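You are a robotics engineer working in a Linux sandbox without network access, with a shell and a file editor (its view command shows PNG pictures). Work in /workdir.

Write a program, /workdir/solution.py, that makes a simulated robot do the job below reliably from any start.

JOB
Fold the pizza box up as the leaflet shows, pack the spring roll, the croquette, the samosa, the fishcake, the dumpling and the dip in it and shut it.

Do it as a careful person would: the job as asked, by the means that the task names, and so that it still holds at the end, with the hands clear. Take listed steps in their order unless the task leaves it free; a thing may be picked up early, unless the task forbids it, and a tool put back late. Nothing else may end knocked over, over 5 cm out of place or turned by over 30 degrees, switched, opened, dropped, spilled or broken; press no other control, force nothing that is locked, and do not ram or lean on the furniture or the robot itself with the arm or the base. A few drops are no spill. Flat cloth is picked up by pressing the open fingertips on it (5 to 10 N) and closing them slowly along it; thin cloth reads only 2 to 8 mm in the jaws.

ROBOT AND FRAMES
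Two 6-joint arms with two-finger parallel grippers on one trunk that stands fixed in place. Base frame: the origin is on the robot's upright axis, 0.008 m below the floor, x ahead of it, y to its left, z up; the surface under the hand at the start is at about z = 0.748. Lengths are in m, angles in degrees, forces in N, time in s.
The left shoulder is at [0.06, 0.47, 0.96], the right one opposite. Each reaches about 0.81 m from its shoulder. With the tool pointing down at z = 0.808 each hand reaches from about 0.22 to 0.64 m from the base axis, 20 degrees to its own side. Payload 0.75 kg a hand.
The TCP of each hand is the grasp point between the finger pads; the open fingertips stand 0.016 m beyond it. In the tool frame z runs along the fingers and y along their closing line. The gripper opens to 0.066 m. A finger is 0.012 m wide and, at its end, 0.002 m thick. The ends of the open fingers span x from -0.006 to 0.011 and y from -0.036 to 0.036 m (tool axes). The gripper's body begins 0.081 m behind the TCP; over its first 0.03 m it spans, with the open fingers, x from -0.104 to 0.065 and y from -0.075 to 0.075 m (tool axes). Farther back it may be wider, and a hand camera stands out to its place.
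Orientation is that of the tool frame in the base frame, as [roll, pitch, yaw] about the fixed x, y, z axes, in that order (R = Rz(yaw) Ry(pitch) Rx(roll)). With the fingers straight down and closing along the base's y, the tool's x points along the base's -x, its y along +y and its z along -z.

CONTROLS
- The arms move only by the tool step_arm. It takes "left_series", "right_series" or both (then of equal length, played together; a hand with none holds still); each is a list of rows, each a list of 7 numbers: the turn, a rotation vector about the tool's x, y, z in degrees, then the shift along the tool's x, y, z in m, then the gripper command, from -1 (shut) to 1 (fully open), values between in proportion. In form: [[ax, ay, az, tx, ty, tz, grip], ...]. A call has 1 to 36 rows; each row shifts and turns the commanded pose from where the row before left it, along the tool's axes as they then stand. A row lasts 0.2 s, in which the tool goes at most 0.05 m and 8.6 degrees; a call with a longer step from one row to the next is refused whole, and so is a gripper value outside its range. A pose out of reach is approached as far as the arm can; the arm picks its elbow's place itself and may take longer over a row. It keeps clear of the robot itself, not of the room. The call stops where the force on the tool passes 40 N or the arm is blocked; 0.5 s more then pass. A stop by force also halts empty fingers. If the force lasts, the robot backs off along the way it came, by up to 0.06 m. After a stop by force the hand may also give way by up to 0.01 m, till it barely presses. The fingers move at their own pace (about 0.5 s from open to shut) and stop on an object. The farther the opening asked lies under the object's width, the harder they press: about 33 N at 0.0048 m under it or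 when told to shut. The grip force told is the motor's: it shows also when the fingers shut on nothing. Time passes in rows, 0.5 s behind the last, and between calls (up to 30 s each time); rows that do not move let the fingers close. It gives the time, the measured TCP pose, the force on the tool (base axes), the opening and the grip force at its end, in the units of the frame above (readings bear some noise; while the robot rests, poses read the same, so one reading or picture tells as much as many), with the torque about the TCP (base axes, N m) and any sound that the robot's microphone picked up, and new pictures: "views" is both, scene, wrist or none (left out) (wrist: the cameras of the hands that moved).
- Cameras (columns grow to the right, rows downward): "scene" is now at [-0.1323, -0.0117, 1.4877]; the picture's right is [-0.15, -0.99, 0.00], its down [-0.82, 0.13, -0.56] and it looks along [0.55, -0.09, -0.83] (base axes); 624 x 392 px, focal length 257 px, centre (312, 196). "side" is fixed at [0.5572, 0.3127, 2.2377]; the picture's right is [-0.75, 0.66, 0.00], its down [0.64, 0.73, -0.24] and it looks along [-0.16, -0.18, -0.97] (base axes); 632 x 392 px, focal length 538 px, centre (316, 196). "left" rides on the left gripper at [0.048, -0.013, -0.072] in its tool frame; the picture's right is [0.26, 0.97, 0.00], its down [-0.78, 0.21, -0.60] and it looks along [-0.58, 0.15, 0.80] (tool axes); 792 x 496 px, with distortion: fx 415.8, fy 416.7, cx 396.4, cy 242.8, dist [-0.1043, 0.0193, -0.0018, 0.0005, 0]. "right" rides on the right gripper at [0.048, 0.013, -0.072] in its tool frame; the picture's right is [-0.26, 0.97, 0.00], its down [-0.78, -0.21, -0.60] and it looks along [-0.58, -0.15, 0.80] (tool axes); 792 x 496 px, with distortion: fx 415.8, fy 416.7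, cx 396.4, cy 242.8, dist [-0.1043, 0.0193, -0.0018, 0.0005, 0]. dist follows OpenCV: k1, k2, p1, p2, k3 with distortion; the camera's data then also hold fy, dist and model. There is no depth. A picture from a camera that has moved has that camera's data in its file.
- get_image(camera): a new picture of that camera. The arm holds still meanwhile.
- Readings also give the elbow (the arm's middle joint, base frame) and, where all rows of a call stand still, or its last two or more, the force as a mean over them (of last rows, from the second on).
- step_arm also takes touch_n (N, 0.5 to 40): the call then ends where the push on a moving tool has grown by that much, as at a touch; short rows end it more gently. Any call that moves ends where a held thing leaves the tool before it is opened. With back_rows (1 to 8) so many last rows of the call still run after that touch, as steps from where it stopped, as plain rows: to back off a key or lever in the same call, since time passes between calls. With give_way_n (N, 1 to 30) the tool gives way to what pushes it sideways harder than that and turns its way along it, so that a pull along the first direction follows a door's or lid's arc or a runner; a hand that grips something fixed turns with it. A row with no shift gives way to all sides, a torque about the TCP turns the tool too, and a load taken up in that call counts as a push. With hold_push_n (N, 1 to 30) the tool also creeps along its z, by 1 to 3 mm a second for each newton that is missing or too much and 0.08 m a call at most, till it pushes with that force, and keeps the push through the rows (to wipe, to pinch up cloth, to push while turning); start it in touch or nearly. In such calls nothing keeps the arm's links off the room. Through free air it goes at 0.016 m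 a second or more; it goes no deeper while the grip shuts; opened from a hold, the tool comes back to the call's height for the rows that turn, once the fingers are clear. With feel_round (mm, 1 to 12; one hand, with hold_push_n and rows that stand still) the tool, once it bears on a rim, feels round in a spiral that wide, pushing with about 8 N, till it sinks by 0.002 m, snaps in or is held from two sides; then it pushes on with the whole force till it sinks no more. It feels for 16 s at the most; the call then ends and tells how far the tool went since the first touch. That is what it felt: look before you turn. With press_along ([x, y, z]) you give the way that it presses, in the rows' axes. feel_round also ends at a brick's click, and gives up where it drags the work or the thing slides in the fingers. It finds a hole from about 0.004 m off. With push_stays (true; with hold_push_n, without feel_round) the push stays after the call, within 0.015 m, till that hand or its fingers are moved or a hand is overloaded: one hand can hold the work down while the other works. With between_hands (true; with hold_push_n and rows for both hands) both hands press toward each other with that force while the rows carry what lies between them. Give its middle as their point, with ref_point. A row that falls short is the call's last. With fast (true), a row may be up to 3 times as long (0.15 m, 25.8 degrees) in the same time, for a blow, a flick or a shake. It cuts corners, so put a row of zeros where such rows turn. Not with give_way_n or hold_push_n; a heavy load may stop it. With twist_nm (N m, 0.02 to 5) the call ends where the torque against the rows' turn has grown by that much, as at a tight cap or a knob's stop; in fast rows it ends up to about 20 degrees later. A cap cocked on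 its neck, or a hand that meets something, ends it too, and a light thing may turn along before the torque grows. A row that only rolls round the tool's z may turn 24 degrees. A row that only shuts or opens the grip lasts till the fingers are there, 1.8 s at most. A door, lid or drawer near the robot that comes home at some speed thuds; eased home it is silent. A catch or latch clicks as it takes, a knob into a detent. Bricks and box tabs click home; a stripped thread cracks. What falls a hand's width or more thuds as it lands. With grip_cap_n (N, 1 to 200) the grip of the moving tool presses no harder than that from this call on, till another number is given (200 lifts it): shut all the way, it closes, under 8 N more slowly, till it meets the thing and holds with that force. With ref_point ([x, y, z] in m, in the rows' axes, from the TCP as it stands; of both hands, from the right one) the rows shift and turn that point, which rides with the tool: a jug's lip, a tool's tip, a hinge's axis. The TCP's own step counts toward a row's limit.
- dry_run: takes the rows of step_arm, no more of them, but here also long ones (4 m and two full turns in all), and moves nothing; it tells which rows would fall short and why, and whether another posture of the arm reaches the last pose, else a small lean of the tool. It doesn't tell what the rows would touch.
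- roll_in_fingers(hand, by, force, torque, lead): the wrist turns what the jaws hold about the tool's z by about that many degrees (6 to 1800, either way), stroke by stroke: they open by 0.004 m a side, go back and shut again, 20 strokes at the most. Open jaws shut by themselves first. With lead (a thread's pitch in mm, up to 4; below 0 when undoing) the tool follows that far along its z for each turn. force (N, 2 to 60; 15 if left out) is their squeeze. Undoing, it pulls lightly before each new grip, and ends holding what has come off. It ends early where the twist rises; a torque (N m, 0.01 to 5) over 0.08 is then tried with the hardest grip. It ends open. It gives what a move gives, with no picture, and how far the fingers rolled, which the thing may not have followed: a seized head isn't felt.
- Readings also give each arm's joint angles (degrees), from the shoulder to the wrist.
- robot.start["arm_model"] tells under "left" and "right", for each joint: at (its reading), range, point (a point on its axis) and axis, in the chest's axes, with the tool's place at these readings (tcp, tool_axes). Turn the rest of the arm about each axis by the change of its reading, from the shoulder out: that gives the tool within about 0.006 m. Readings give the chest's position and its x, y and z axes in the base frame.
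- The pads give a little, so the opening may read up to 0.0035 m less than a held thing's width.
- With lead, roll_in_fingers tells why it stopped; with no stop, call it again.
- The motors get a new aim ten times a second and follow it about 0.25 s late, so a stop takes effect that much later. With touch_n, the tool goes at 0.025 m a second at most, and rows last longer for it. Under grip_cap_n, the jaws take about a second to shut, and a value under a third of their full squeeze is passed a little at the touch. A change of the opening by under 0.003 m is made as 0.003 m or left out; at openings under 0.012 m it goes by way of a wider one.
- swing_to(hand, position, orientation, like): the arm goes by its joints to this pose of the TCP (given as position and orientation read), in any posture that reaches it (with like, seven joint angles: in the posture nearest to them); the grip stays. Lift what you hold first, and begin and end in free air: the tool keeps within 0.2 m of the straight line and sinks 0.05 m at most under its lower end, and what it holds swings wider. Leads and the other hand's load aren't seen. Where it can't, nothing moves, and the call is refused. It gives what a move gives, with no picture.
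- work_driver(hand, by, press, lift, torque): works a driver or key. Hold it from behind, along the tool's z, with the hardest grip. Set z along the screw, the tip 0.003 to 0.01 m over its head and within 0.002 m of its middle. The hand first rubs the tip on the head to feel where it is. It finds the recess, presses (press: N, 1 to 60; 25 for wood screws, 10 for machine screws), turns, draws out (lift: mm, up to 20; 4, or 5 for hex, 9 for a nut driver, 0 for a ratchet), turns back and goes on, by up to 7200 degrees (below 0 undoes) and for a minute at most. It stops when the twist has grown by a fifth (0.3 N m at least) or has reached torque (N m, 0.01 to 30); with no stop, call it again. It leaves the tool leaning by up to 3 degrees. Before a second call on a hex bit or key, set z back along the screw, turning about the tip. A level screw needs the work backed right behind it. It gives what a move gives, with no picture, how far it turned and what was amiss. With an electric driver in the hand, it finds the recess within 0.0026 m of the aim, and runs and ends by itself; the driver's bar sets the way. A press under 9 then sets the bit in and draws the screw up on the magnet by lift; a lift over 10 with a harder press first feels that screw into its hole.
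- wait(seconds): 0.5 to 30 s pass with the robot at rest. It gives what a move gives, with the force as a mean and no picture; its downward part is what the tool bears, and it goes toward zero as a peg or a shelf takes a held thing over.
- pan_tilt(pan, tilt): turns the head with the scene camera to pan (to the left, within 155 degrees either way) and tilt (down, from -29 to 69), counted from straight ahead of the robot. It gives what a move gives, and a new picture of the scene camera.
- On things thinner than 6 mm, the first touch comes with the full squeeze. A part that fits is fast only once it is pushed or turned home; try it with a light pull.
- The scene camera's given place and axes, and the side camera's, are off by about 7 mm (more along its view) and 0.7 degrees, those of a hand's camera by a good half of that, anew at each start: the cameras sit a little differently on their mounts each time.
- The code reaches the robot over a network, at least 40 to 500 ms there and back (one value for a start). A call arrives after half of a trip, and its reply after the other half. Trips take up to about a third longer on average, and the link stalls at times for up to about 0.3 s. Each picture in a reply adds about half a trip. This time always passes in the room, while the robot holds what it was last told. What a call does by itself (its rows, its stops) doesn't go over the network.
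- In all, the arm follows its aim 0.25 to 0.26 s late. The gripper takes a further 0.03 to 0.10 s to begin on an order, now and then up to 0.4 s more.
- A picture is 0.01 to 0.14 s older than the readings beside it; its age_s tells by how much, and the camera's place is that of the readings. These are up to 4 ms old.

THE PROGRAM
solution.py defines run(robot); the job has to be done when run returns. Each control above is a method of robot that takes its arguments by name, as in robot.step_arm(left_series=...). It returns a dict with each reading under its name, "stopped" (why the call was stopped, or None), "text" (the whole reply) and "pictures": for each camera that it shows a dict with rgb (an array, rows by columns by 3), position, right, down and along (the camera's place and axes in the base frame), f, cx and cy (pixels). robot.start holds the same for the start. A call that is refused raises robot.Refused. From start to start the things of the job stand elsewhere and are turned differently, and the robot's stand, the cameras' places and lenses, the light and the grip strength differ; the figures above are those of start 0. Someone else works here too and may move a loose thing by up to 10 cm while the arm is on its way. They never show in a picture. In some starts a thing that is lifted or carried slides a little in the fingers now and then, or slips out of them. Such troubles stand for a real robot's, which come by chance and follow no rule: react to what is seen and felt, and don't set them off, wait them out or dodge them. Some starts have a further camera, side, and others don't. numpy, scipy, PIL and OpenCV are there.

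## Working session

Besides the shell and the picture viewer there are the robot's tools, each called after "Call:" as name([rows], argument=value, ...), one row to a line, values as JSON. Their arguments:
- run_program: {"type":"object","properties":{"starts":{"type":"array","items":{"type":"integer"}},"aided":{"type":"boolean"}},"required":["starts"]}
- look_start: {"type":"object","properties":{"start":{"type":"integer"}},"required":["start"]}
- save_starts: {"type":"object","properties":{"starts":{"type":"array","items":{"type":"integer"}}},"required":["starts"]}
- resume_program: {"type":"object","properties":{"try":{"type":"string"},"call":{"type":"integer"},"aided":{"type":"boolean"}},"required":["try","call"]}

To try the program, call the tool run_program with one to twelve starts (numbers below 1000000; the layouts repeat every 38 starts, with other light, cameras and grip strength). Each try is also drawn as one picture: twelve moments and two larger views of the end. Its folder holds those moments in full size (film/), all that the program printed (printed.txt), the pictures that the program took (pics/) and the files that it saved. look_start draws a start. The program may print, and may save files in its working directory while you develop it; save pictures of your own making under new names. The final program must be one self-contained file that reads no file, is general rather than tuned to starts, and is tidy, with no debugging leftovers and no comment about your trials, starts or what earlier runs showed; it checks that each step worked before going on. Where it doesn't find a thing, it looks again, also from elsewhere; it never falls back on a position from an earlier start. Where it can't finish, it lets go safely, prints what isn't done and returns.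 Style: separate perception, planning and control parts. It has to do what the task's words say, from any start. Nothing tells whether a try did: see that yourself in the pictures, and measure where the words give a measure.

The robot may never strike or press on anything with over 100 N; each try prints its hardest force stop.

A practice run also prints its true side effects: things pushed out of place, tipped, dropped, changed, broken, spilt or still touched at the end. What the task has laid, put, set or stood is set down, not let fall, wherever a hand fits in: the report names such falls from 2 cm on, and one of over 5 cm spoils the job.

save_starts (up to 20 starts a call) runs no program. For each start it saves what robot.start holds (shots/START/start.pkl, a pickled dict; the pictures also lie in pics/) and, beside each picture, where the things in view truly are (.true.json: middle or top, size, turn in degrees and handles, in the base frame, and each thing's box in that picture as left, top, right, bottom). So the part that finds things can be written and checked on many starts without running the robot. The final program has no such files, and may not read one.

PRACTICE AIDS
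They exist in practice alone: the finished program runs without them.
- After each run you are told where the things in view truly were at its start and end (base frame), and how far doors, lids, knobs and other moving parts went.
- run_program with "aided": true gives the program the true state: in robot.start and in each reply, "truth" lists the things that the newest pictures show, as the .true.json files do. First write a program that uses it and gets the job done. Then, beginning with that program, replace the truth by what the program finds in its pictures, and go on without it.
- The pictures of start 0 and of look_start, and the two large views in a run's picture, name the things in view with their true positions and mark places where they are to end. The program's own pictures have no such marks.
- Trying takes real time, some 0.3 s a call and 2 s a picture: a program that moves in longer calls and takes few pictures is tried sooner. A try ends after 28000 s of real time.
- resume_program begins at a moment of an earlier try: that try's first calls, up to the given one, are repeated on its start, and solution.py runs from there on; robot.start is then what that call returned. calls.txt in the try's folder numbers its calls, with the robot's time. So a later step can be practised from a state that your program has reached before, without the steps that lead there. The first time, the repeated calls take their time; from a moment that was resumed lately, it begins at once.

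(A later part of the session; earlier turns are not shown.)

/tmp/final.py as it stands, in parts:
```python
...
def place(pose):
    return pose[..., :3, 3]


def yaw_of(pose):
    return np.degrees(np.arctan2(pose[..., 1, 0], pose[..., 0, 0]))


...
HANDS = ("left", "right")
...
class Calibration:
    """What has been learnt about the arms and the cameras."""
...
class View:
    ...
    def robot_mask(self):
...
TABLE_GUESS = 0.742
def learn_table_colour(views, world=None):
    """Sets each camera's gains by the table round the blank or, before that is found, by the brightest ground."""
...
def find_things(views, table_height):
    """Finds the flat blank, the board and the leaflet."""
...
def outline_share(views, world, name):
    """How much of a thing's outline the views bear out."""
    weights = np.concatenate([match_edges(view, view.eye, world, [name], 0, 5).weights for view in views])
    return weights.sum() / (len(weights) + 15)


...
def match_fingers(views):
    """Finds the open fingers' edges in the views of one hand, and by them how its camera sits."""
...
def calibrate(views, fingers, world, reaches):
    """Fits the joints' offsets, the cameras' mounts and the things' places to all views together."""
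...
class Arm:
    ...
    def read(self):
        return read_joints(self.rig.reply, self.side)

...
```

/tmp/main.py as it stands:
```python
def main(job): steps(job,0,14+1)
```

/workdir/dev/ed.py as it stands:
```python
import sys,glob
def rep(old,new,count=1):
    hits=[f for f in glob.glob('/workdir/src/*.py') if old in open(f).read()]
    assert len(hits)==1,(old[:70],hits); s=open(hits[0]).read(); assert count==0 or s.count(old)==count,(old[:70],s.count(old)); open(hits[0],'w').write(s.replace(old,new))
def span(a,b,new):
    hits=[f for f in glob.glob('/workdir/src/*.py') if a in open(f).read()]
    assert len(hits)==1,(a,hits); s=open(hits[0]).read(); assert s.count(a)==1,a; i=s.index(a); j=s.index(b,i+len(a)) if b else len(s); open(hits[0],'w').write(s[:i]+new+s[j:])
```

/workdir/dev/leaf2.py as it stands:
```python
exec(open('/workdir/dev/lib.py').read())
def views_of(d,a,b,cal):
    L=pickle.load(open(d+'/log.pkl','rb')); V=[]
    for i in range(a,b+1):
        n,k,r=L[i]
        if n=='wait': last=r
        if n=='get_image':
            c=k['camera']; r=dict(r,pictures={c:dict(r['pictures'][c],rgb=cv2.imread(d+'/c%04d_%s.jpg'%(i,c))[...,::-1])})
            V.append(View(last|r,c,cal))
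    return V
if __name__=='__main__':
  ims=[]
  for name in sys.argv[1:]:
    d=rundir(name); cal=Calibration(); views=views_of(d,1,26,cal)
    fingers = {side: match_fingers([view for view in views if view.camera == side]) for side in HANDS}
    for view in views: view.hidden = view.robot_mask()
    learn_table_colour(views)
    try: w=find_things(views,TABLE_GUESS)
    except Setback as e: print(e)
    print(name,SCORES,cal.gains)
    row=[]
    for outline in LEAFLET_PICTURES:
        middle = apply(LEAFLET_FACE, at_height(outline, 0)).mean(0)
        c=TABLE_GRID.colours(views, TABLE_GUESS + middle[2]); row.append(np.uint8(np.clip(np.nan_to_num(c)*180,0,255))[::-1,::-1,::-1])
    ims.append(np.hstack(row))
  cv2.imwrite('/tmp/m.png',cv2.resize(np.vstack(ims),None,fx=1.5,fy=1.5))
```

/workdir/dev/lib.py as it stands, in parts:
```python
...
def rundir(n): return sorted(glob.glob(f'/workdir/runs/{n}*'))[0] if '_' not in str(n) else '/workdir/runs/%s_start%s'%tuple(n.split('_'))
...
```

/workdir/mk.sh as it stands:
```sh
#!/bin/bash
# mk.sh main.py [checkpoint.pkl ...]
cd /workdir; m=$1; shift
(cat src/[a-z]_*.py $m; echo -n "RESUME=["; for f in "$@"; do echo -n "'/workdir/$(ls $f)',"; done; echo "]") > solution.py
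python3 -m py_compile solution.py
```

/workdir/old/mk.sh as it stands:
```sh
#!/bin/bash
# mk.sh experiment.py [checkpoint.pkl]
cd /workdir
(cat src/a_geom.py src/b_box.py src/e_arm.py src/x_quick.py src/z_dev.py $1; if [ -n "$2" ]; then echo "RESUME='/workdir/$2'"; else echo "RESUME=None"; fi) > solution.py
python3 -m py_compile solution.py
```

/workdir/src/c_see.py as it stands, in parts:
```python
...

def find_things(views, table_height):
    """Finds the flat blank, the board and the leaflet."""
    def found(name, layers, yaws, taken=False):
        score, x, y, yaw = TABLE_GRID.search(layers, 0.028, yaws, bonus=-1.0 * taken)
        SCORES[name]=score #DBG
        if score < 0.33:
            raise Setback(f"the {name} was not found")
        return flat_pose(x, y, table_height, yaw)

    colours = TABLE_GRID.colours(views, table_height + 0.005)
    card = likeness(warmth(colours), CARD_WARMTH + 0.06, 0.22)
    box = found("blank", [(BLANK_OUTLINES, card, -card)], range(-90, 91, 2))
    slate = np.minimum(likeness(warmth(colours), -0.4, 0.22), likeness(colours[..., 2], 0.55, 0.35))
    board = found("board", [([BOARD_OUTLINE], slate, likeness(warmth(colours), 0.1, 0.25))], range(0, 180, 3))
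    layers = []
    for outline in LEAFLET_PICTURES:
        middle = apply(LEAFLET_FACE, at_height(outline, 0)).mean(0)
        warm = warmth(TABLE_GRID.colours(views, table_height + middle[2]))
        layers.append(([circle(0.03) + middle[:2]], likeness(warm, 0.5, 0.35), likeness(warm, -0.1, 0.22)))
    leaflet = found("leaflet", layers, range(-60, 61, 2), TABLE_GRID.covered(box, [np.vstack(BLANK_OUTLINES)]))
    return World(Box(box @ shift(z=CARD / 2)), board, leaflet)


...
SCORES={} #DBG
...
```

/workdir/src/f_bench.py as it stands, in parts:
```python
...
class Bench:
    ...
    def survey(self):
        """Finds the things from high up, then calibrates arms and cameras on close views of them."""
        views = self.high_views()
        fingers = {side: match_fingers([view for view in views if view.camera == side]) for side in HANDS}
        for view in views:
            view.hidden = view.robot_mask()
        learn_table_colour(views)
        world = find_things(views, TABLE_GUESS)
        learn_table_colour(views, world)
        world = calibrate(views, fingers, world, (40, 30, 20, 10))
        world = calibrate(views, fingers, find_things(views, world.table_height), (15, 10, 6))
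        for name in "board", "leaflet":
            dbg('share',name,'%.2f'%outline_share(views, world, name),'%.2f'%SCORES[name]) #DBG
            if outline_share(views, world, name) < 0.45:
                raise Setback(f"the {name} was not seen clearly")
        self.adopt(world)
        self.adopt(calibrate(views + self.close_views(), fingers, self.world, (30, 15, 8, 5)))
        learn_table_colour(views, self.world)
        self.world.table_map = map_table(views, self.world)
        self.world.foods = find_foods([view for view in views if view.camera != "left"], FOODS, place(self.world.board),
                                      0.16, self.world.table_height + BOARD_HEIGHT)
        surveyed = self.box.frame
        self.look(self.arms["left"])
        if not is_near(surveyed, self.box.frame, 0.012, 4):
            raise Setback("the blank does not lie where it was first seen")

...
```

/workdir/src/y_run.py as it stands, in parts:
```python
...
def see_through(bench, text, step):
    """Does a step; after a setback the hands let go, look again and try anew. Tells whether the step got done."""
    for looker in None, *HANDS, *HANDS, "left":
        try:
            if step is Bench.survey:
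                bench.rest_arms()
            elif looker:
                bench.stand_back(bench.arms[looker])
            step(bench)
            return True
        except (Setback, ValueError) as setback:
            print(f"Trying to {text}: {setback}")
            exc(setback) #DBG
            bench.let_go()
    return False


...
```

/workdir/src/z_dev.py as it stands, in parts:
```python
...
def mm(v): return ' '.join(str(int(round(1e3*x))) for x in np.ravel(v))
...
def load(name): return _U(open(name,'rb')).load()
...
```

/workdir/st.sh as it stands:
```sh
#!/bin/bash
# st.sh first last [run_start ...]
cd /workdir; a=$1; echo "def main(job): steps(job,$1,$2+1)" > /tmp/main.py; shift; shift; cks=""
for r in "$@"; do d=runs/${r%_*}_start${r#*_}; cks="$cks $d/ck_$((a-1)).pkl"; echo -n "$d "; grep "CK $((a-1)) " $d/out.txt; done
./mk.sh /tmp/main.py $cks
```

View /tmp/m.png

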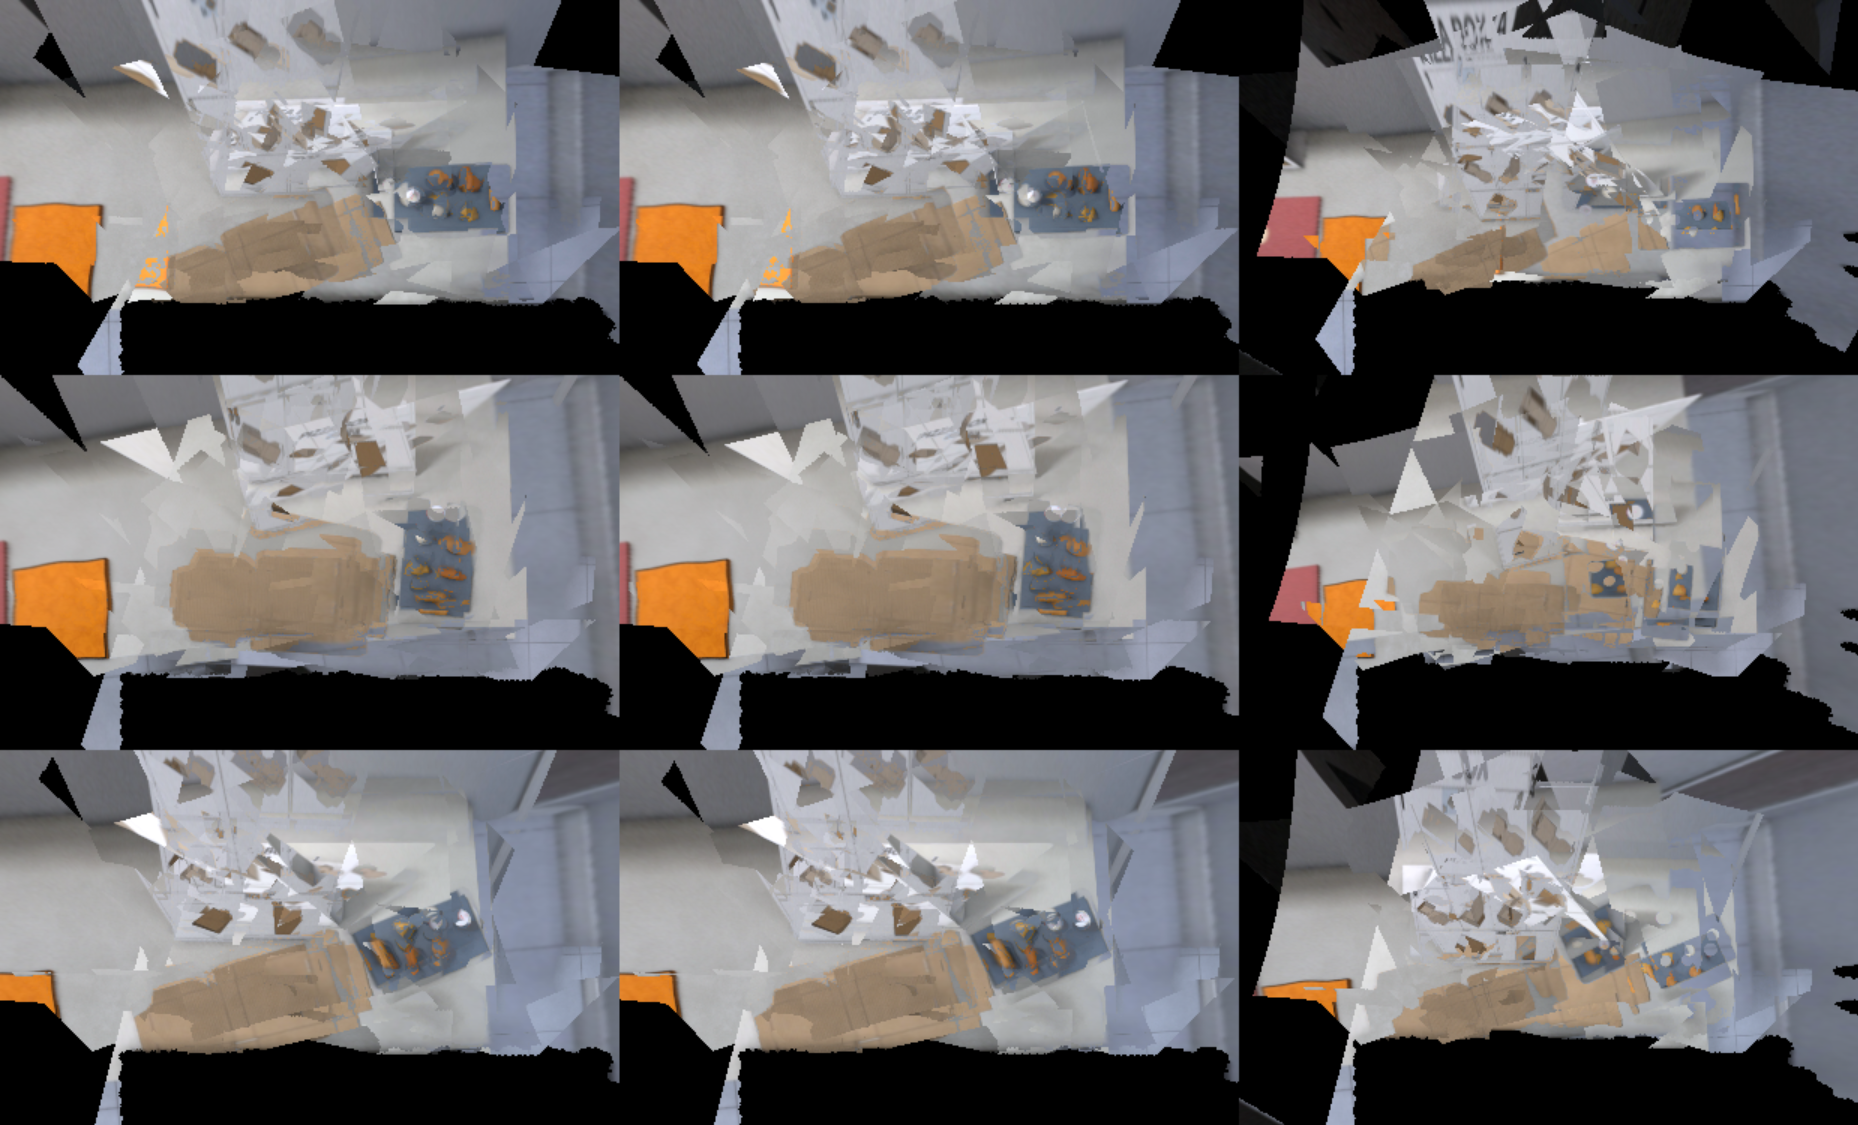

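```bash
cd /workdir && python3 - <<'E'
exec(open('dev/ed.py').read())
rep('''def find_things(views, table_height):
    """Finds the flat blank, the board and the leaflet."""''','''def find_things(views, table_height, least_score=0.33):
    """Finds the flat blank, the board and the leaflet."""''')
rep("if score < 0.33:","if score < least_score:")
rep("world = find_things(views, TABLE_GUESS)\n","world = find_things(views, TABLE_GUESS, 0.15)  # till they are calibrated, the views agree only roughly\n")
E
cat > dev/leaf3.py <<'E'
exec(open('/workdir/dev/leaf2.py').read().split("if __name__")[0])
from multiprocessing import Pool
def one(name):
    d=rundir(name); cal=Calibration(); views=views_of(d,1,26,cal)
    fingers = {side: match_fingers([view for view in views if view.camera == side]) for side in HANDS}
    for view in views: view.hidden = view.robot_mask()
    learn_table_colour(views)
    try:
        w0=find_things(views,TABLE_GUESS,0.15); s0=dict(SCORES); learn_table_colour(views,w0)
        w=calibrate(views, fingers, w0, (40, 30, 20, 10))
        w=calibrate(views, fingers, find_things(views, w.table_height), (15, 10, 6))
    except Setback as e: return name,e
    n,b=load(d+'/ck_0.pkl')
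    return name,{k:round(float(v),2) for k,v in s0.items()},{k:round(float(v),2) for k,v in SCORES.items()},*[(mm(place(x.leaflet)[:2]),round(yaw_of(x.leaflet))) for x in (w0,w,b.world)],outline_share(views,w,'leaflet').round(2)
if __name__=='__main__':
    for r in Pool(2).imap(one,sys.argv[1:]): print(*r,flush=True)
E
ls -d runs/*start81; OMP_NUM_THREADS=1 python3 dev/leaf3.py 100_342 095_312 100_343 $(ls -d runs/*start81 | head -1 | sed 's/runs.//; s/start//')
```

```text
runs/090_start81
100_342 {'blank': 0.6, 'board': 0.46, 'leaflet': 0.31} {'blank': 0.72, 'board': 0.69, 'leaflet': 0.58} ('580 184', 40) ('544 186', 2) ('544 183', 2) 0.87
095_312 {'blank': 0.88, 'board': 0.56, 'leaflet': 0.31} {'blank': 0.95, 'board': 0.6, 'leaflet': 0.43} ('764 52', -4) ('695 63', 14) ('693 60', 14) 0.92
100_343 {'blank': 0.65, 'board': 0.44, 'leaflet': 0.48} {'blank': 0.76, 'board': 0.59, 'leaflet': 0.6} ('528 276', 4) ('526 263', 0) ('526 262', 0) 0.86
090_81 {'blank': 0.85, 'board': 0.55, 'leaflet': 0.31} {'blank': 0.91, 'board': 0.62, 'leaflet': 0.52} ('816 128', -38) ('834 119', -42) ('834 118', -42) 0.86
```

```bash
cd /workdir && python3 - <<'E'
exec(open('dev/ed.py').read())
rep('''for looker in None, *HANDS, *HANDS, "left":''','''for looker in None, *HANDS * 4:''')
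E
grep -n "^HANDS" src/*.py; ./st.sh 0 14 && cp -r src old/src_101
```

```text
src/b_model.py:6:HANDS = ("left", "right")
```

Call:
run_program(starts=[395,402,403,404,406,408,409,410,411,412,413,414])

```text
start 395: the program ran to its end; ended at 1613 s after 729 calls; force stops 1, the hardest at 40 N; side effects: none; picture: runs/101_start395/film.png
truly, at the start (base frame, m): pizza box middle [0.626, 0.273, 0.744], turned -25.0 degrees; spring roll middle [0.344, -0.023, 0.764], turned -136.0 degrees; pizza box inside top [0.627, 0.275, 0.745], turned -25.0 degrees; croquette middle [0.357, -0.101, 0.765], turned -145.0 degrees; samosa middle [0.432, -0.057, 0.763], turned -130.0 degrees; fishcake middle [0.404, -0.166, 0.761], turned -140.0 degrees; dumpling middle [0.479, -0.123, 0.765], turned -148.0 degrees; dip middle [0.493, -0.202, 0.768], turned -125.0 degrees; chopping board middle [0.42, -0.114, 0.747], turned -140.0 degrees; pizza box left front ear middle [0.455, 0.206, 0.744], turned to -0.0 degrees (shut 90.0, open 0.0); pizza box left side middle [0.51, 0.327, 0.744], turned to 0.0 degrees (shut 90.0, open 0.0); pizza box wall top middle [0.558, 0.127, 0.744], turned to -0.0 degrees (shut 90.0, open 0.0); pizza box inner wall middle [0.547, 0.101, 0.744], turned to 0.0 degrees (shut 90.0, open 0.0); pizza box front wall middle [0.571, 0.153, 0.744], turned to -0.0 degrees (shut 90.0, open 0.0); pizza box left back ear middle [0.566, 0.446, 0.744], turned to 0.0 degrees (shut 90.0, open 0.0); pizza box right front ear middle [0.686, 0.1, 0.744], turned to -0.0 degrees (shut 90.0, open 0.0)
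truly, at the end (base frame, m): pizza box middle [0.547, 0.233, 0.744], turned -1.0 degrees; spring roll middle [0.344, -0.023, 0.764], turned -136.0 degrees; pizza box inside top [0.547, 0.234, 0.745], turned -1.0 degrees; croquette middle [0.357, -0.101, 0.765], turned -145.0 degrees; samosa middle [0.432, -0.057, 0.763], turned -130.0 degrees; fishcake middle [0.404, -0.166, 0.761], turned -140.0 degrees; dumpling middle [0.479, -0.123, 0.765], turned -148.0 degrees; dip middle [0.493, -0.202, 0.768], turned -125.0 degrees; pizza box left lid wing middle [0.432, 0.497, 0.744], turned to 0.0 degrees (shut 90.0, open 0.0); pizza box left back ear middle [0.471, 0.335, 0.773], turned to 93.0 degrees (shut 90.0, open 0.0); pizza box left side middle [0.442, 0.234, 0.769], turned to 82.7 degrees (shut 90.0, open 0.0); pizza box back wall middle [0.548, 0.365, 0.744], turned to -0.0 degrees (shut 90.0, open 0.0); pizza box lid middle [0.549, 0.492, 0.744], turned to 0.0 degrees (shut 90.0, open 0.0); pizza box lid flap middle [0.55, 0.615, 0.744], turned to 0.0 degrees (shut 90.0, open 0.0); pizza box left front ear middle [0.47, 0.132, 0.773], turned to 92.6 degrees (shut 90.0, open 0.0); pizza box right back ear middle [0.623, 0.333, 0.772], turned to 93.6 degrees (shut 90.0, open 0.0)
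truly, parts that move: pizza box left front ear turns from 90 (shut) to 0 (open) degrees: -0 at the start, -6 to 157.7 on the way, 92.6 at the end; pizza box left side turns from 90 (shut) to 0 (open) degrees: 0 at the start, 0 to 138.3 on the way, 82.7 at the end; pizza box wall top turns from 90 (shut) to 0 (open) degrees: -0 at the start, -0.2 to 1.2 on the way, -0.1 at the end; pizza box inner wall turns from 90 (shut) to 0 (open) degrees: 0 at the start, 0 to 0.6 on the way, 0 at the end; pizza box front wall turns from 90 (shut) to 0 (open) degrees: -0 at the start, -2.6 to 0.3 on the way, 0 at the end; pizza box left back ear turns from 90 (shut) to 0 (open) degrees: 0 at the start, -6 to 158.5 on the way, 93 at the end; pizza box right front ear turns from 90 (shut) to 0 (open) degrees: -0 at the start, -8.8 to 158.3 on the way, 91.8 at the end; pizza box left lid wing turns from 90 (shut) to 0 (open) degrees: 0 at the start, 0 to 0 on the way, 0 at the end
Trying to fold the sides up: the left arm was stopped in row 2 (left hand): the force on the tool passed its limit at 40 N (the readings are from after the stop); the commanded pose is now the measured one
Trying to roll the front wall over: the box could not be brought to a place where the hands can work on it
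Trying to roll the front wall over: the box could not be brought to a place where the hands can work on it
Trying to roll the front wall over: the box could not be brought to a place where the hands can work on it
Trying to roll the front wall over: the box could not be brought to a place where the hands can work on it
Trying to roll the front wall over: the box could not be brought to a place where the hands can work on it
Trying to roll the front wall over: the box could not be brought to a place where the hands can work on it
Trying to roll the front wall over: the box could not be brought to a place where the hands can work on it
Trying to roll the front wall over: the box could not be brought to a place where the hands can work on it
Trying to roll the front wall over: the box could not be brought to a place where the hands can work on it

start 402: the program ran to its end; ended at 1841 s after 1003 calls; force stops 0; side effects: none; picture: runs/101_start402/film.png
truly, at the start (base frame, m): pizza box middle [0.48, 0.208, 0.737], turned -8.0 degrees; spring roll middle [0.429, -0.108, 0.758], turned -137.0 degrees; pizza box inside top [0.481, 0.209, 0.739], turned -8.0 degrees; croquette middle [0.44, -0.186, 0.758], turned -146.0 degrees; samosa middle [0.516, -0.144, 0.756], turned -131.0 degrees; fishcake middle [0.487, -0.252, 0.755], turned -141.0 degrees; dumpling middle [0.562, -0.21, 0.759], turned -149.0 degrees; dip middle [0.575, -0.29, 0.761], turned -126.0 degrees; chopping board middle [0.503, -0.2, 0.741], turned -141.0 degrees; pizza box left front ear middle [0.337, 0.093, 0.737], turned to -0.0 degrees (shut 90.0, open 0.0); pizza box wall top middle [0.459, 0.048, 0.737], turned to -0.0 degrees (shut 90.0, open 0.0); pizza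 box front wall middle [0.463, 0.077, 0.737], turned to -0.0 degrees (shut 90.0, open 0.0); pizza box inner wall middle [0.455, 0.02, 0.737], turned to 0.0 degrees (shut 90.0, open 0.0); pizza box left side middle [0.354, 0.225, 0.737], turned to 0.0 degrees (shut 90.0, open 0.0); pizza box right front ear middle [0.589, 0.059, 0.737], turned to -0.0 degrees (shut 90.0, open 0.0); pizza box left back ear middle [0.372, 0.355, 0.737], turned to 0.0 degrees (shut 90.0, open 0.0)
truly, at the end (base frame, m): pizza box middle [0.38, 0.105, 0.737], turned -8.0 degrees; spring roll middle [0.33, 0.152, 0.751], turned 87.0 degrees; croquette middle [0.434, 0.118, 0.751], turned -98.0 degrees; samosa middle [0.398, 0.171, 0.749], turned -66.0 degrees; fishcake middle [0.379, 0.092, 0.748], turned -149.0 degrees; dumpling middle [0.411, 0.054, 0.752], turned -157.0 degrees; dip middle [0.334, 0.062, 0.754], turned -133.0 degrees; pizza box left back ear middle [0.323, 0.219, 0.763], turned to 89.5 degrees (shut 90.0, open 0.0); pizza box back wall middle [0.396, 0.212, 0.763], turned to 88.4 degrees (shut 90.0, open 0.0); pizza box right back ear middle [0.467, 0.197, 0.763], turned to 90.0 degrees (shut 90.0, open 0.0); pizza box left lid wing middle [0.286, 0.123, 0.766], turned to 93.5 degrees (shut 90.0, open 0.0); pizza box left side middle [0.279, 0.12, 0.763], turned to 89.5 degrees (shut 90.0, open 0.0); pizza box lid middle [0.381, 0.112, 0.786], turned to 92.8 degrees (shut 90.0, open 0.0); chopping board middle [0.503, -0.2, 0.741], turned -141.0 degrees
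truly, parts that move: pizza box left front ear turns from 90 (shut) to 0 (open) degrees: -0 at the start, -5.3 to 156.4 on the way, 89.6 at the end; pizza box wall top turns from 90 (shut) to 0 (open) degrees: -0 at the start, -0 to 98.7 on the way, 89.9 at the end; pizza box front wall turns from 90 (shut) to 0 (open) degrees: -0 at the start, -2.9 to 91.2 on the way, 89.4 at the end; pizza box inner wall turns from 90 (shut) to 0 (open) degrees: 0 at the start, 0 to 108.5 on the way, 89.3 at the end; pizza box left side turns from 90 (shut) to 0 (open) degrees: 0 at the start, -0.1 to 138 on the way, 89.5 at the end; pizza box right front ear turns from 90 (shut) to 0 (open) degrees: -0 at the start, -12.5 to 154.3 on the way, 89.6 at the end; pizza box left back ear turns from 90 (shut) to 0 (open) degrees: 0 at the start, -5.4 to 159.3 on the way, 89.5 at the end; pizza box back wall turns from 90 (shut) to 0 (open) degrees: -0 at the start, -0.8 to 90.6 on the way, 88.4 at the end

start 403: the program ran to its end; ended at 1914 s after 998 calls; force stops 0; side effects: none; picture: runs/101_start403/film.png
truly, at the start (base frame, m): pizza box middle [0.434, 0.171, 0.743], turned -9.0 degrees; spring roll middle [0.429, -0.179, 0.764], turned -102.0 degrees; pizza box inside top [0.435, 0.173, 0.745], turned -9.0 degrees; croquette middle [0.484, -0.236, 0.764], turned -111.0 degrees; samosa middle [0.521, -0.157, 0.762], turned -96.0 degrees; fishcake middle [0.559, -0.262, 0.761], turned -106.0 degrees; dumpling middle [0.597, -0.184, 0.765], turned -114.0 degrees; dip middle [0.653, -0.242, 0.767], turned -91.0 degrees; chopping board middle [0.543, -0.211, 0.747], turned -106.0 degrees; pizza box left front ear middle [0.288, 0.061, 0.743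], turned to -0.0 degrees (shut 90.0, open 0.0); pizza box wall top middle [0.409, 0.012, 0.743], turned to -0.0 degrees (shut 90.0, open 0.0); pizza box front wall middle [0.413, 0.04, 0.743], turned to -0.0 degrees (shut 90.0, open 0.0); pizza box inner wall middle [0.404, -0.016, 0.743], turned to 0.0 degrees (shut 90.0, open 0.0); pizza box left side middle [0.309, 0.191, 0.743], turned to 0.0 degrees (shut 90.0, open 0.0); pizza box right front ear middle [0.538, 0.02, 0.743], turned to -0.0 degrees (shut 90.0, open 0.0); pizza box left back ear middle [0.33, 0.321, 0.743], turned to 0.0 degrees (shut 90.0, open 0.0)
truly, at the end (base frame, m): pizza box middle [0.387, 0.05, 0.743], turned -7.0 degrees; spring roll middle [0.34, 0.092, 0.757], turned -98.0 degrees; croquette middle [0.439, 0.063, 0.757], turned -100.0 degrees; samosa middle [0.405, 0.113, 0.755], turned -37.0 degrees; fishcake middle [0.384, 0.047, 0.754], turned -113.0 degrees; dumpling middle [0.421, -0.004, 0.758], turned -61.0 degrees; dip middle [0.346, 0.011, 0.76], turned -97.0 degrees; pizza box left back ear middle [0.328, 0.162, 0.769], turned to 89.9 degrees (shut 90.0, open 0.0); pizza box back wall middle [0.401, 0.156, 0.769], turned to 89.2 degrees (shut 90.0, open 0.0); pizza box right back ear middle [0.473, 0.143, 0.769], turned to 90.0 degrees (shut 90.0, open 0.0)
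truly, parts that move: pizza box left front ear turns from 90 (shut) to 0 (open) degrees: -0 at the start, -4.6 to 158.9 on the way, 89.6 at the end; pizza box wall top turns from 90 (shut) to 0 (open) degrees: -0 at the start, -0.1 to 98.2 on the way, 90.2 at the end; pizza box front wall turns from 90 (shut) to 0 (open) degrees: -0 at the start, -1.9 to 91.3 on the way, 89.4 at the end; pizza box inner wall turns from 90 (shut) to 0 (open) degrees: 0 at the start, 0 to 109.2 on the way, 89 at the end; pizza box left side turns from 90 (shut) to 0 (open) degrees: 0 at the start, -0.1 to 137.6 on the way, 89.4 at the end; pizza box right front ear turns from 90 (shut) to 0 (open) degrees: -0 at the start, -11.7 to 156.9 on the way, 89.6 at the end; pizza box left back ear turns from 90 (shut) to 0 (open) degrees: 0 at the start, -4.7 to 158.1 on the way, 89.9 at the end; pizza box back wall turns from 90 (shut) to 0 (open) degrees: -0 at the start, -1.6 to 90.6 on the way, 89.2 at the end

start 404: the program ran to its end; ended at 2005 s after 1011 calls; force stops 0; side effects: none; picture: runs/101_start404/film.png
truly, at the start (base frame, m): pizza box middle [0.437, 0.231, 0.745], turned -9.0 degrees; spring roll middle [0.666, -0.233, 0.765], turned 96.0 degrees; pizza box inside top [0.437, 0.233, 0.746], turned -9.0 degrees; croquette middle [0.596, -0.196, 0.766], turned 87.0 degrees; samosa middle [0.585, -0.282, 0.763], turned 102.0 degrees; fishcake middle [0.516, -0.194, 0.762], turned 92.0 degrees; dumpling middle [0.504, -0.279, 0.766], turned 84.0 degrees; dip middle [0.433, -0.242, 0.769], turned 107.0 degrees; pizza box left front ear middle [0.292, 0.119, 0.745], turned to -0.0 degrees (shut 90.0, open 0.0); pizza box wall top middle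 [0.413, 0.072, 0.745], turned to -0.0 degrees (shut 90.0, open 0.0); pizza box front wall middle [0.417, 0.1, 0.745], turned to -0.0 degrees (shut 90.0, open 0.0); pizza box inner wall middle [0.408, 0.044, 0.745], turned to 0.0 degrees (shut 90.0, open 0.0); pizza box left side middle [0.311, 0.25, 0.745], turned to 0.0 degrees (shut 90.0, open 0.0); pizza box right front ear middle [0.543, 0.081, 0.745], turned to -0.0 degrees (shut 90.0, open 0.0); pizza box right side middle [0.563, 0.212, 0.745], turned to 0.0 degrees (shut 90.0, open 0.0); chopping board middle [0.548, -0.237, 0.748], turned 92.0 degrees
truly, at the end (base frame, m): pizza box middle [0.338, 0.076, 0.745], turned -1.0 degrees; spring roll middle [0.284, 0.113, 0.758], turned -91.0 degrees; pizza box inside top [0.338, 0.078, 0.746], turned -1.0 degrees; croquette middle [0.392, 0.093, 0.759], turned 88.0 degrees; samosa middle [0.34, 0.126, 0.756], turned 151.0 degrees; fishcake middle [0.336, 0.072, 0.755], turned 91.0 degrees; dumpling middle [0.378, 0.034, 0.759], turned 83.0 degrees; dip middle [0.3, 0.026, 0.762], turned 103.0 degrees; pizza box left back ear middle [0.266, 0.18, 0.77], turned to 90.7 degrees (shut 90.0, open 0.0); pizza box back wall middle [0.339, 0.184, 0.77], turned to 88.9 degrees (shut 90.0, open 0.0); pizza box right back ear middle [0.412, 0.178, 0.77], turned to 90.8 degrees (shut 90.0, open 0.0); pizza box lid middle [0.338, 0.082, 0.793], turned to 92.5 degrees (shut 90.0, open 0.0); chopping board middle [0.548, -0.237, 0.748], turned 92.0 degrees
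truly, parts that move: pizza box left front ear turns from 90 (shut) to 0 (open) degrees: -0 at the start, -5.7 to 157.9 on the way, 89.6 at the end; pizza box wall top turns from 90 (shut) to 0 (open) degrees: -0 at the start, -0.1 to 98 on the way, 89 at the end; pizza box front wall turns from 90 (shut) to 0 (open) degrees: -0 at the start, -0.9 to 91.3 on the way, 89.4 at the end; pizza box inner wall turns from 90 (shut) to 0 (open) degrees: 0 at the start, 0 to 108.8 on the way, 90.2 at the end; pizza box left side turns from 90 (shut) to 0 (open) degrees: 0 at the start, -0.1 to 138.1 on the way, 89.4 at the end; pizza box right front ear turns from 90 (shut) to 0 (open) degrees: -0 at the start, -11.7 to 157.5 on the way, 89.6 at the end; pizza box right side turns from 90 (shut) to 0 (open) degrees: 0 at the start, 0 to 140.7 on the way, 89.4 at the end; pizza box left back ear turns from 90 (shut) to 0 (open) degrees: 0 at the start, -5.6 to 159.3 on the way, 90.7 at the end

start 406: the program ran to its end; ended at 1988 s after 929 calls; force stops 1, the hardest at 40 N; side effects: none; picture: runs/101_start406/film.png
truly, at the start (base frame, m): pizza box middle [0.399, 0.163, 0.746], turned -16.0 degrees; spring roll middle [0.489, -0.131, 0.767], turned -173.0 degrees; pizza box inside top [0.4, 0.164, 0.748], turned -16.0 degrees; croquette middle [0.453, -0.201, 0.768], turned 178.0 degrees; samosa middle [0.539, -0.212, 0.765], turned -167.0 degrees; fishcake middle [0.452, -0.282, 0.764], turned -177.0 degrees; dumpling middle [0.537, -0.292, 0.768], turned 175.0 degrees; dip middle [0.501, -0.364, 0.77], turned -162.0 degrees; pizza box front wall middle [0.362, 0.036, 0.746], turned to -0.0 degrees (shut 90.0, open 0.0); pizza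 box wall top middle [0.354, 0.008, 0.746], turned to -0.0 degrees (shut 90.0, open 0.0); pizza box inner wall middle [0.346, -0.019, 0.746], turned to 0.0 degrees (shut 90.0, open 0.0); pizza box left front ear middle [0.24, 0.071, 0.746], turned to -0.0 degrees (shut 90.0, open 0.0); pizza box right front ear middle [0.484, 0.0, 0.746], turned to -0.0 degrees (shut 90.0, open 0.0); chopping board middle [0.495, -0.249, 0.75], turned -177.0 degrees; pizza box left side middle [0.277, 0.198, 0.746], turned to 0.0 degrees (shut 90.0, open 0.0); pizza box right side middle [0.521, 0.127, 0.746], turned to 0.0 degrees (shut 90.0, open 0.0)
truly, at the end (base frame, m): pizza box middle [0.34, 0.077, 0.746], turned 0.0 degrees; spring roll middle [0.289, 0.109, 0.76], turned -84.0 degrees; croquette middle [0.395, 0.1, 0.761], turned 85.0 degrees; samosa middle [0.344, 0.121, 0.758], turned 152.0 degrees; fishcake middle [0.337, 0.071, 0.757], turned -179.0 degrees; dumpling middle [0.378, 0.019, 0.761], turned 173.0 degrees; dip middle [0.303, 0.029, 0.763], turned -164.0 degrees; pizza box left back ear middle [0.267, 0.18, 0.771], turned to 89.5 degrees (shut 90.0, open 0.0); pizza box back wall middle [0.34, 0.184, 0.772], turned to 87.5 degrees (shut 90.0, open 0.0); pizza box right back ear middle [0.413, 0.18, 0.772], turned to 89.5 degrees (shut 90.0, open 0.0); chopping board middle [0.495, -0.249, 0.75], turned -177.0 degrees; pizza box lid middle [0.34, 0.084, 0.798], turned to 92.2 degrees (shut 90.0, open 0.0); pizza box left lid wing middle [0.244, 0.08, 0.778], turned to 92.7 degrees (shut 90.0, open 0.0)
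truly, parts that move: pizza box front wall turns from 90 (shut) to 0 (open) degrees: -0 at the start, -0.9 to 91.3 on the way, 89.4 at the end; pizza box wall top turns from 90 (shut) to 0 (open) degrees: -0 at the start, -0 to 97.1 on the way, 89.7 at the end; pizza box inner wall turns from 90 (shut) to 0 (open) degrees: 0 at the start, 0 to 108.2 on the way, 89.5 at the end; pizza box left front ear turns from 90 (shut) to 0 (open) degrees: -0 at the start, -4.9 to 157.3 on the way, 89.6 at the end; pizza box right front ear turns from 90 (shut) to 0 (open) degrees: -0 at the start, -12.7 to 158.3 on the way, 89.6 at the end; pizza box left side turns from 90 (shut) to 0 (open) degrees: 0 at the start, -0.1 to 137.8 on the way, 90.7 at the end; pizza box right side turns from 90 (shut) to 0 (open) degrees: 0 at the start, -0.1 to 142 on the way, 90.2 at the end; pizza box back wall turns from 90 (shut) to 0 (open) degrees: -0 at the start, -1.9 to 90.6 on the way, 87.5 at the end
Trying to fold the sides up: the left arm was stopped in row 2 (left hand): the force on the tool passed its limit at 40 N (the readings are from after the stop); the commanded pose is now the measured one

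start 408: the program ran to its end; ended at 1993 s after 1002 calls; force stops 0; side effects: none; picture: runs/101_start408/film.png
truly, at the start (base frame, m): pizza box middle [0.429, 0.052, 0.751], turned -6.0 degrees; spring roll middle [0.372, -0.303, 0.772], turned -76.0 degrees; pizza box inside top [0.429, 0.054, 0.753], turned -6.0 degrees; croquette middle [0.446, -0.33, 0.773], turned -85.0 degrees; samosa middle [0.445, -0.243, 0.77], turned -70.0 degrees; fishcake middle [0.526, -0.321, 0.769], turned -80.0 degrees; dumpling middle [0.525, -0.235, 0.773], turned -88.0 degrees; dip middle [0.601, -0.262, 0.775], turned -65.0 degrees; pizza box left side middle [0.302, 0.066, 0.751], turned to 0.0 degrees (shut 90.0, open 0.0); pizza box left front ear middle [0.288, -0.066, 0.751], turned to -0.0 degrees (shut 90.0, open 0.0); chopping board middle [0.488, -0.282, 0.755], turned -80.0 degrees; pizza box front wall middle [0.414, -0.08, 0.751], turned to -0.0 degrees (shut 90.0, open 0.0); pizza box left back ear middle [0.317, 0.197, 0.751], turned to 0.0 degrees (shut 90.0, open 0.0); pizza box wall top middle [0.411, -0.108, 0.751], turned to -0.0 degrees (shut 90.0, open 0.0); pizza box inner wall middle [0.408, -0.137, 0.751], turned to 0.0 degrees (shut 90.0, open 0.0); pizza box back wall middle [0.443, 0.183, 0.751], turned to -0.0 degrees (shut 90.0, open 0.0)
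truly, at the end (base frame, m): pizza box middle [0.375, 0.062, 0.751], turned 0.0 degrees; spring roll middle [0.322, 0.094, 0.765], turned 95.0 degrees; pizza box inside top [0.375, 0.064, 0.753], turned 0.0 degrees; croquette middle [0.429, 0.082, 0.766], turned -97.0 degrees; samosa middle [0.379, 0.125, 0.763], turned -22.0 degrees; fishcake middle [0.376, 0.06, 0.762], turned -79.0 degrees; dumpling middle [0.413, 0.015, 0.766], turned -118.0 degrees; dip middle [0.334, 0.017, 0.768], turned -64.0 degrees; pizza box left back ear middle [0.302, 0.166, 0.777], turned to 89.5 degrees (shut 90.0, open 0.0); chopping board middle [0.492, -0.281, 0.755], turned -80.0 degrees; pizza box back wall middle [0.375, 0.17, 0.777], turned to 88.7 degrees (shut 90.0, open 0.0); pizza box right back ear middle [0.448, 0.165, 0.777], turned to 90.9 degrees (shut 90.0, open 0.0)
truly, parts that move: pizza box left side turns from 90 (shut) to 0 (open) degrees: 0 at the start, 0 to 138.6 on the way, 90 at the end; pizza box left front ear turns from 90 (shut) to 0 (open) degrees: -0 at the start, -6.2 to 157.3 on the way, 89.6 at the end; pizza box front wall turns from 90 (shut) to 0 (open) degrees: -0 at the start, -0.5 to 91.2 on the way, 89.4 at the end; pizza box left back ear turns from 90 (shut) to 0 (open) degrees: 0 at the start, -6.8 to 158.4 on the way, 89.5 at the end; pizza box wall top turns from 90 (shut) to 0 (open) degrees: -0 at the start, -0.1 to 98.6 on the way, 89.5 at the end; pizza box inner wall turns from 90 (shut) to 0 (open) degrees: 0 at the start, 0 to 108.9 on the way, 89.7 at the end; pizza box back wall turns from 90 (shut) to 0 (open) degrees: -0 at the start, -0.9 to 90.6 on the way, 88.7 at the end; pizza box left lid wing turns from 90 (shut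) to 0 (open) degrees: 0 at the start, 0 to 155.8 on the way, 93.1 at the end

start 409: the program ran to its end; ended at 2240 s after 1109 calls; force stops 0; side effects: none; picture: runs/101_start409/film.png
truly, at the start (base frame, m): pizza box middle [0.435, 0.151, 0.746], turned -13.0 degrees; spring roll middle [0.685, -0.272, 0.766], turned 102.0 degrees; pizza box inside top [0.436, 0.152, 0.748], turned -13.0 degrees; croquette middle [0.612, -0.242, 0.767], turned 93.0 degrees; samosa middle [0.61, -0.329, 0.765], turned 108.0 degrees; fishcake middle [0.532, -0.249, 0.764], turned 98.0 degrees; dumpling middle [0.53, -0.335, 0.768], turned 90.0 degrees; dip middle [0.455, -0.306, 0.77], turned 113.0 degrees; pizza box left front ear middle [0.281, 0.051, 0.746], turned to -0.0 degrees (shut 90.0, open 0.0); chopping board middle [0.568, -0.289, 0.75], turned 98.0 degrees; pizza box front wall middle [0.405, 0.022, 0.746], turned to -0.0 degrees (shut 90.0, open 0.0); pizza box wall top middle [0.398, -0.006, 0.746], turned to -0.0 degrees (shut 90.0, open 0.0); pizza box inner wall middle [0.392, -0.034, 0.746], turned to 0.0 degrees (shut 90.0, open 0.0); pizza box left side middle [0.312, 0.18, 0.746], turned to 0.0 degrees (shut 90.0, open 0.0); pizza box right front ear middle [0.528, -0.008, 0.746], turned to -0.0 degrees (shut 90.0, open 0.0); pizza box left back ear middle [0.342, 0.308, 0.746], turned to 0.0 degrees (shut 90.0, open 0.0)
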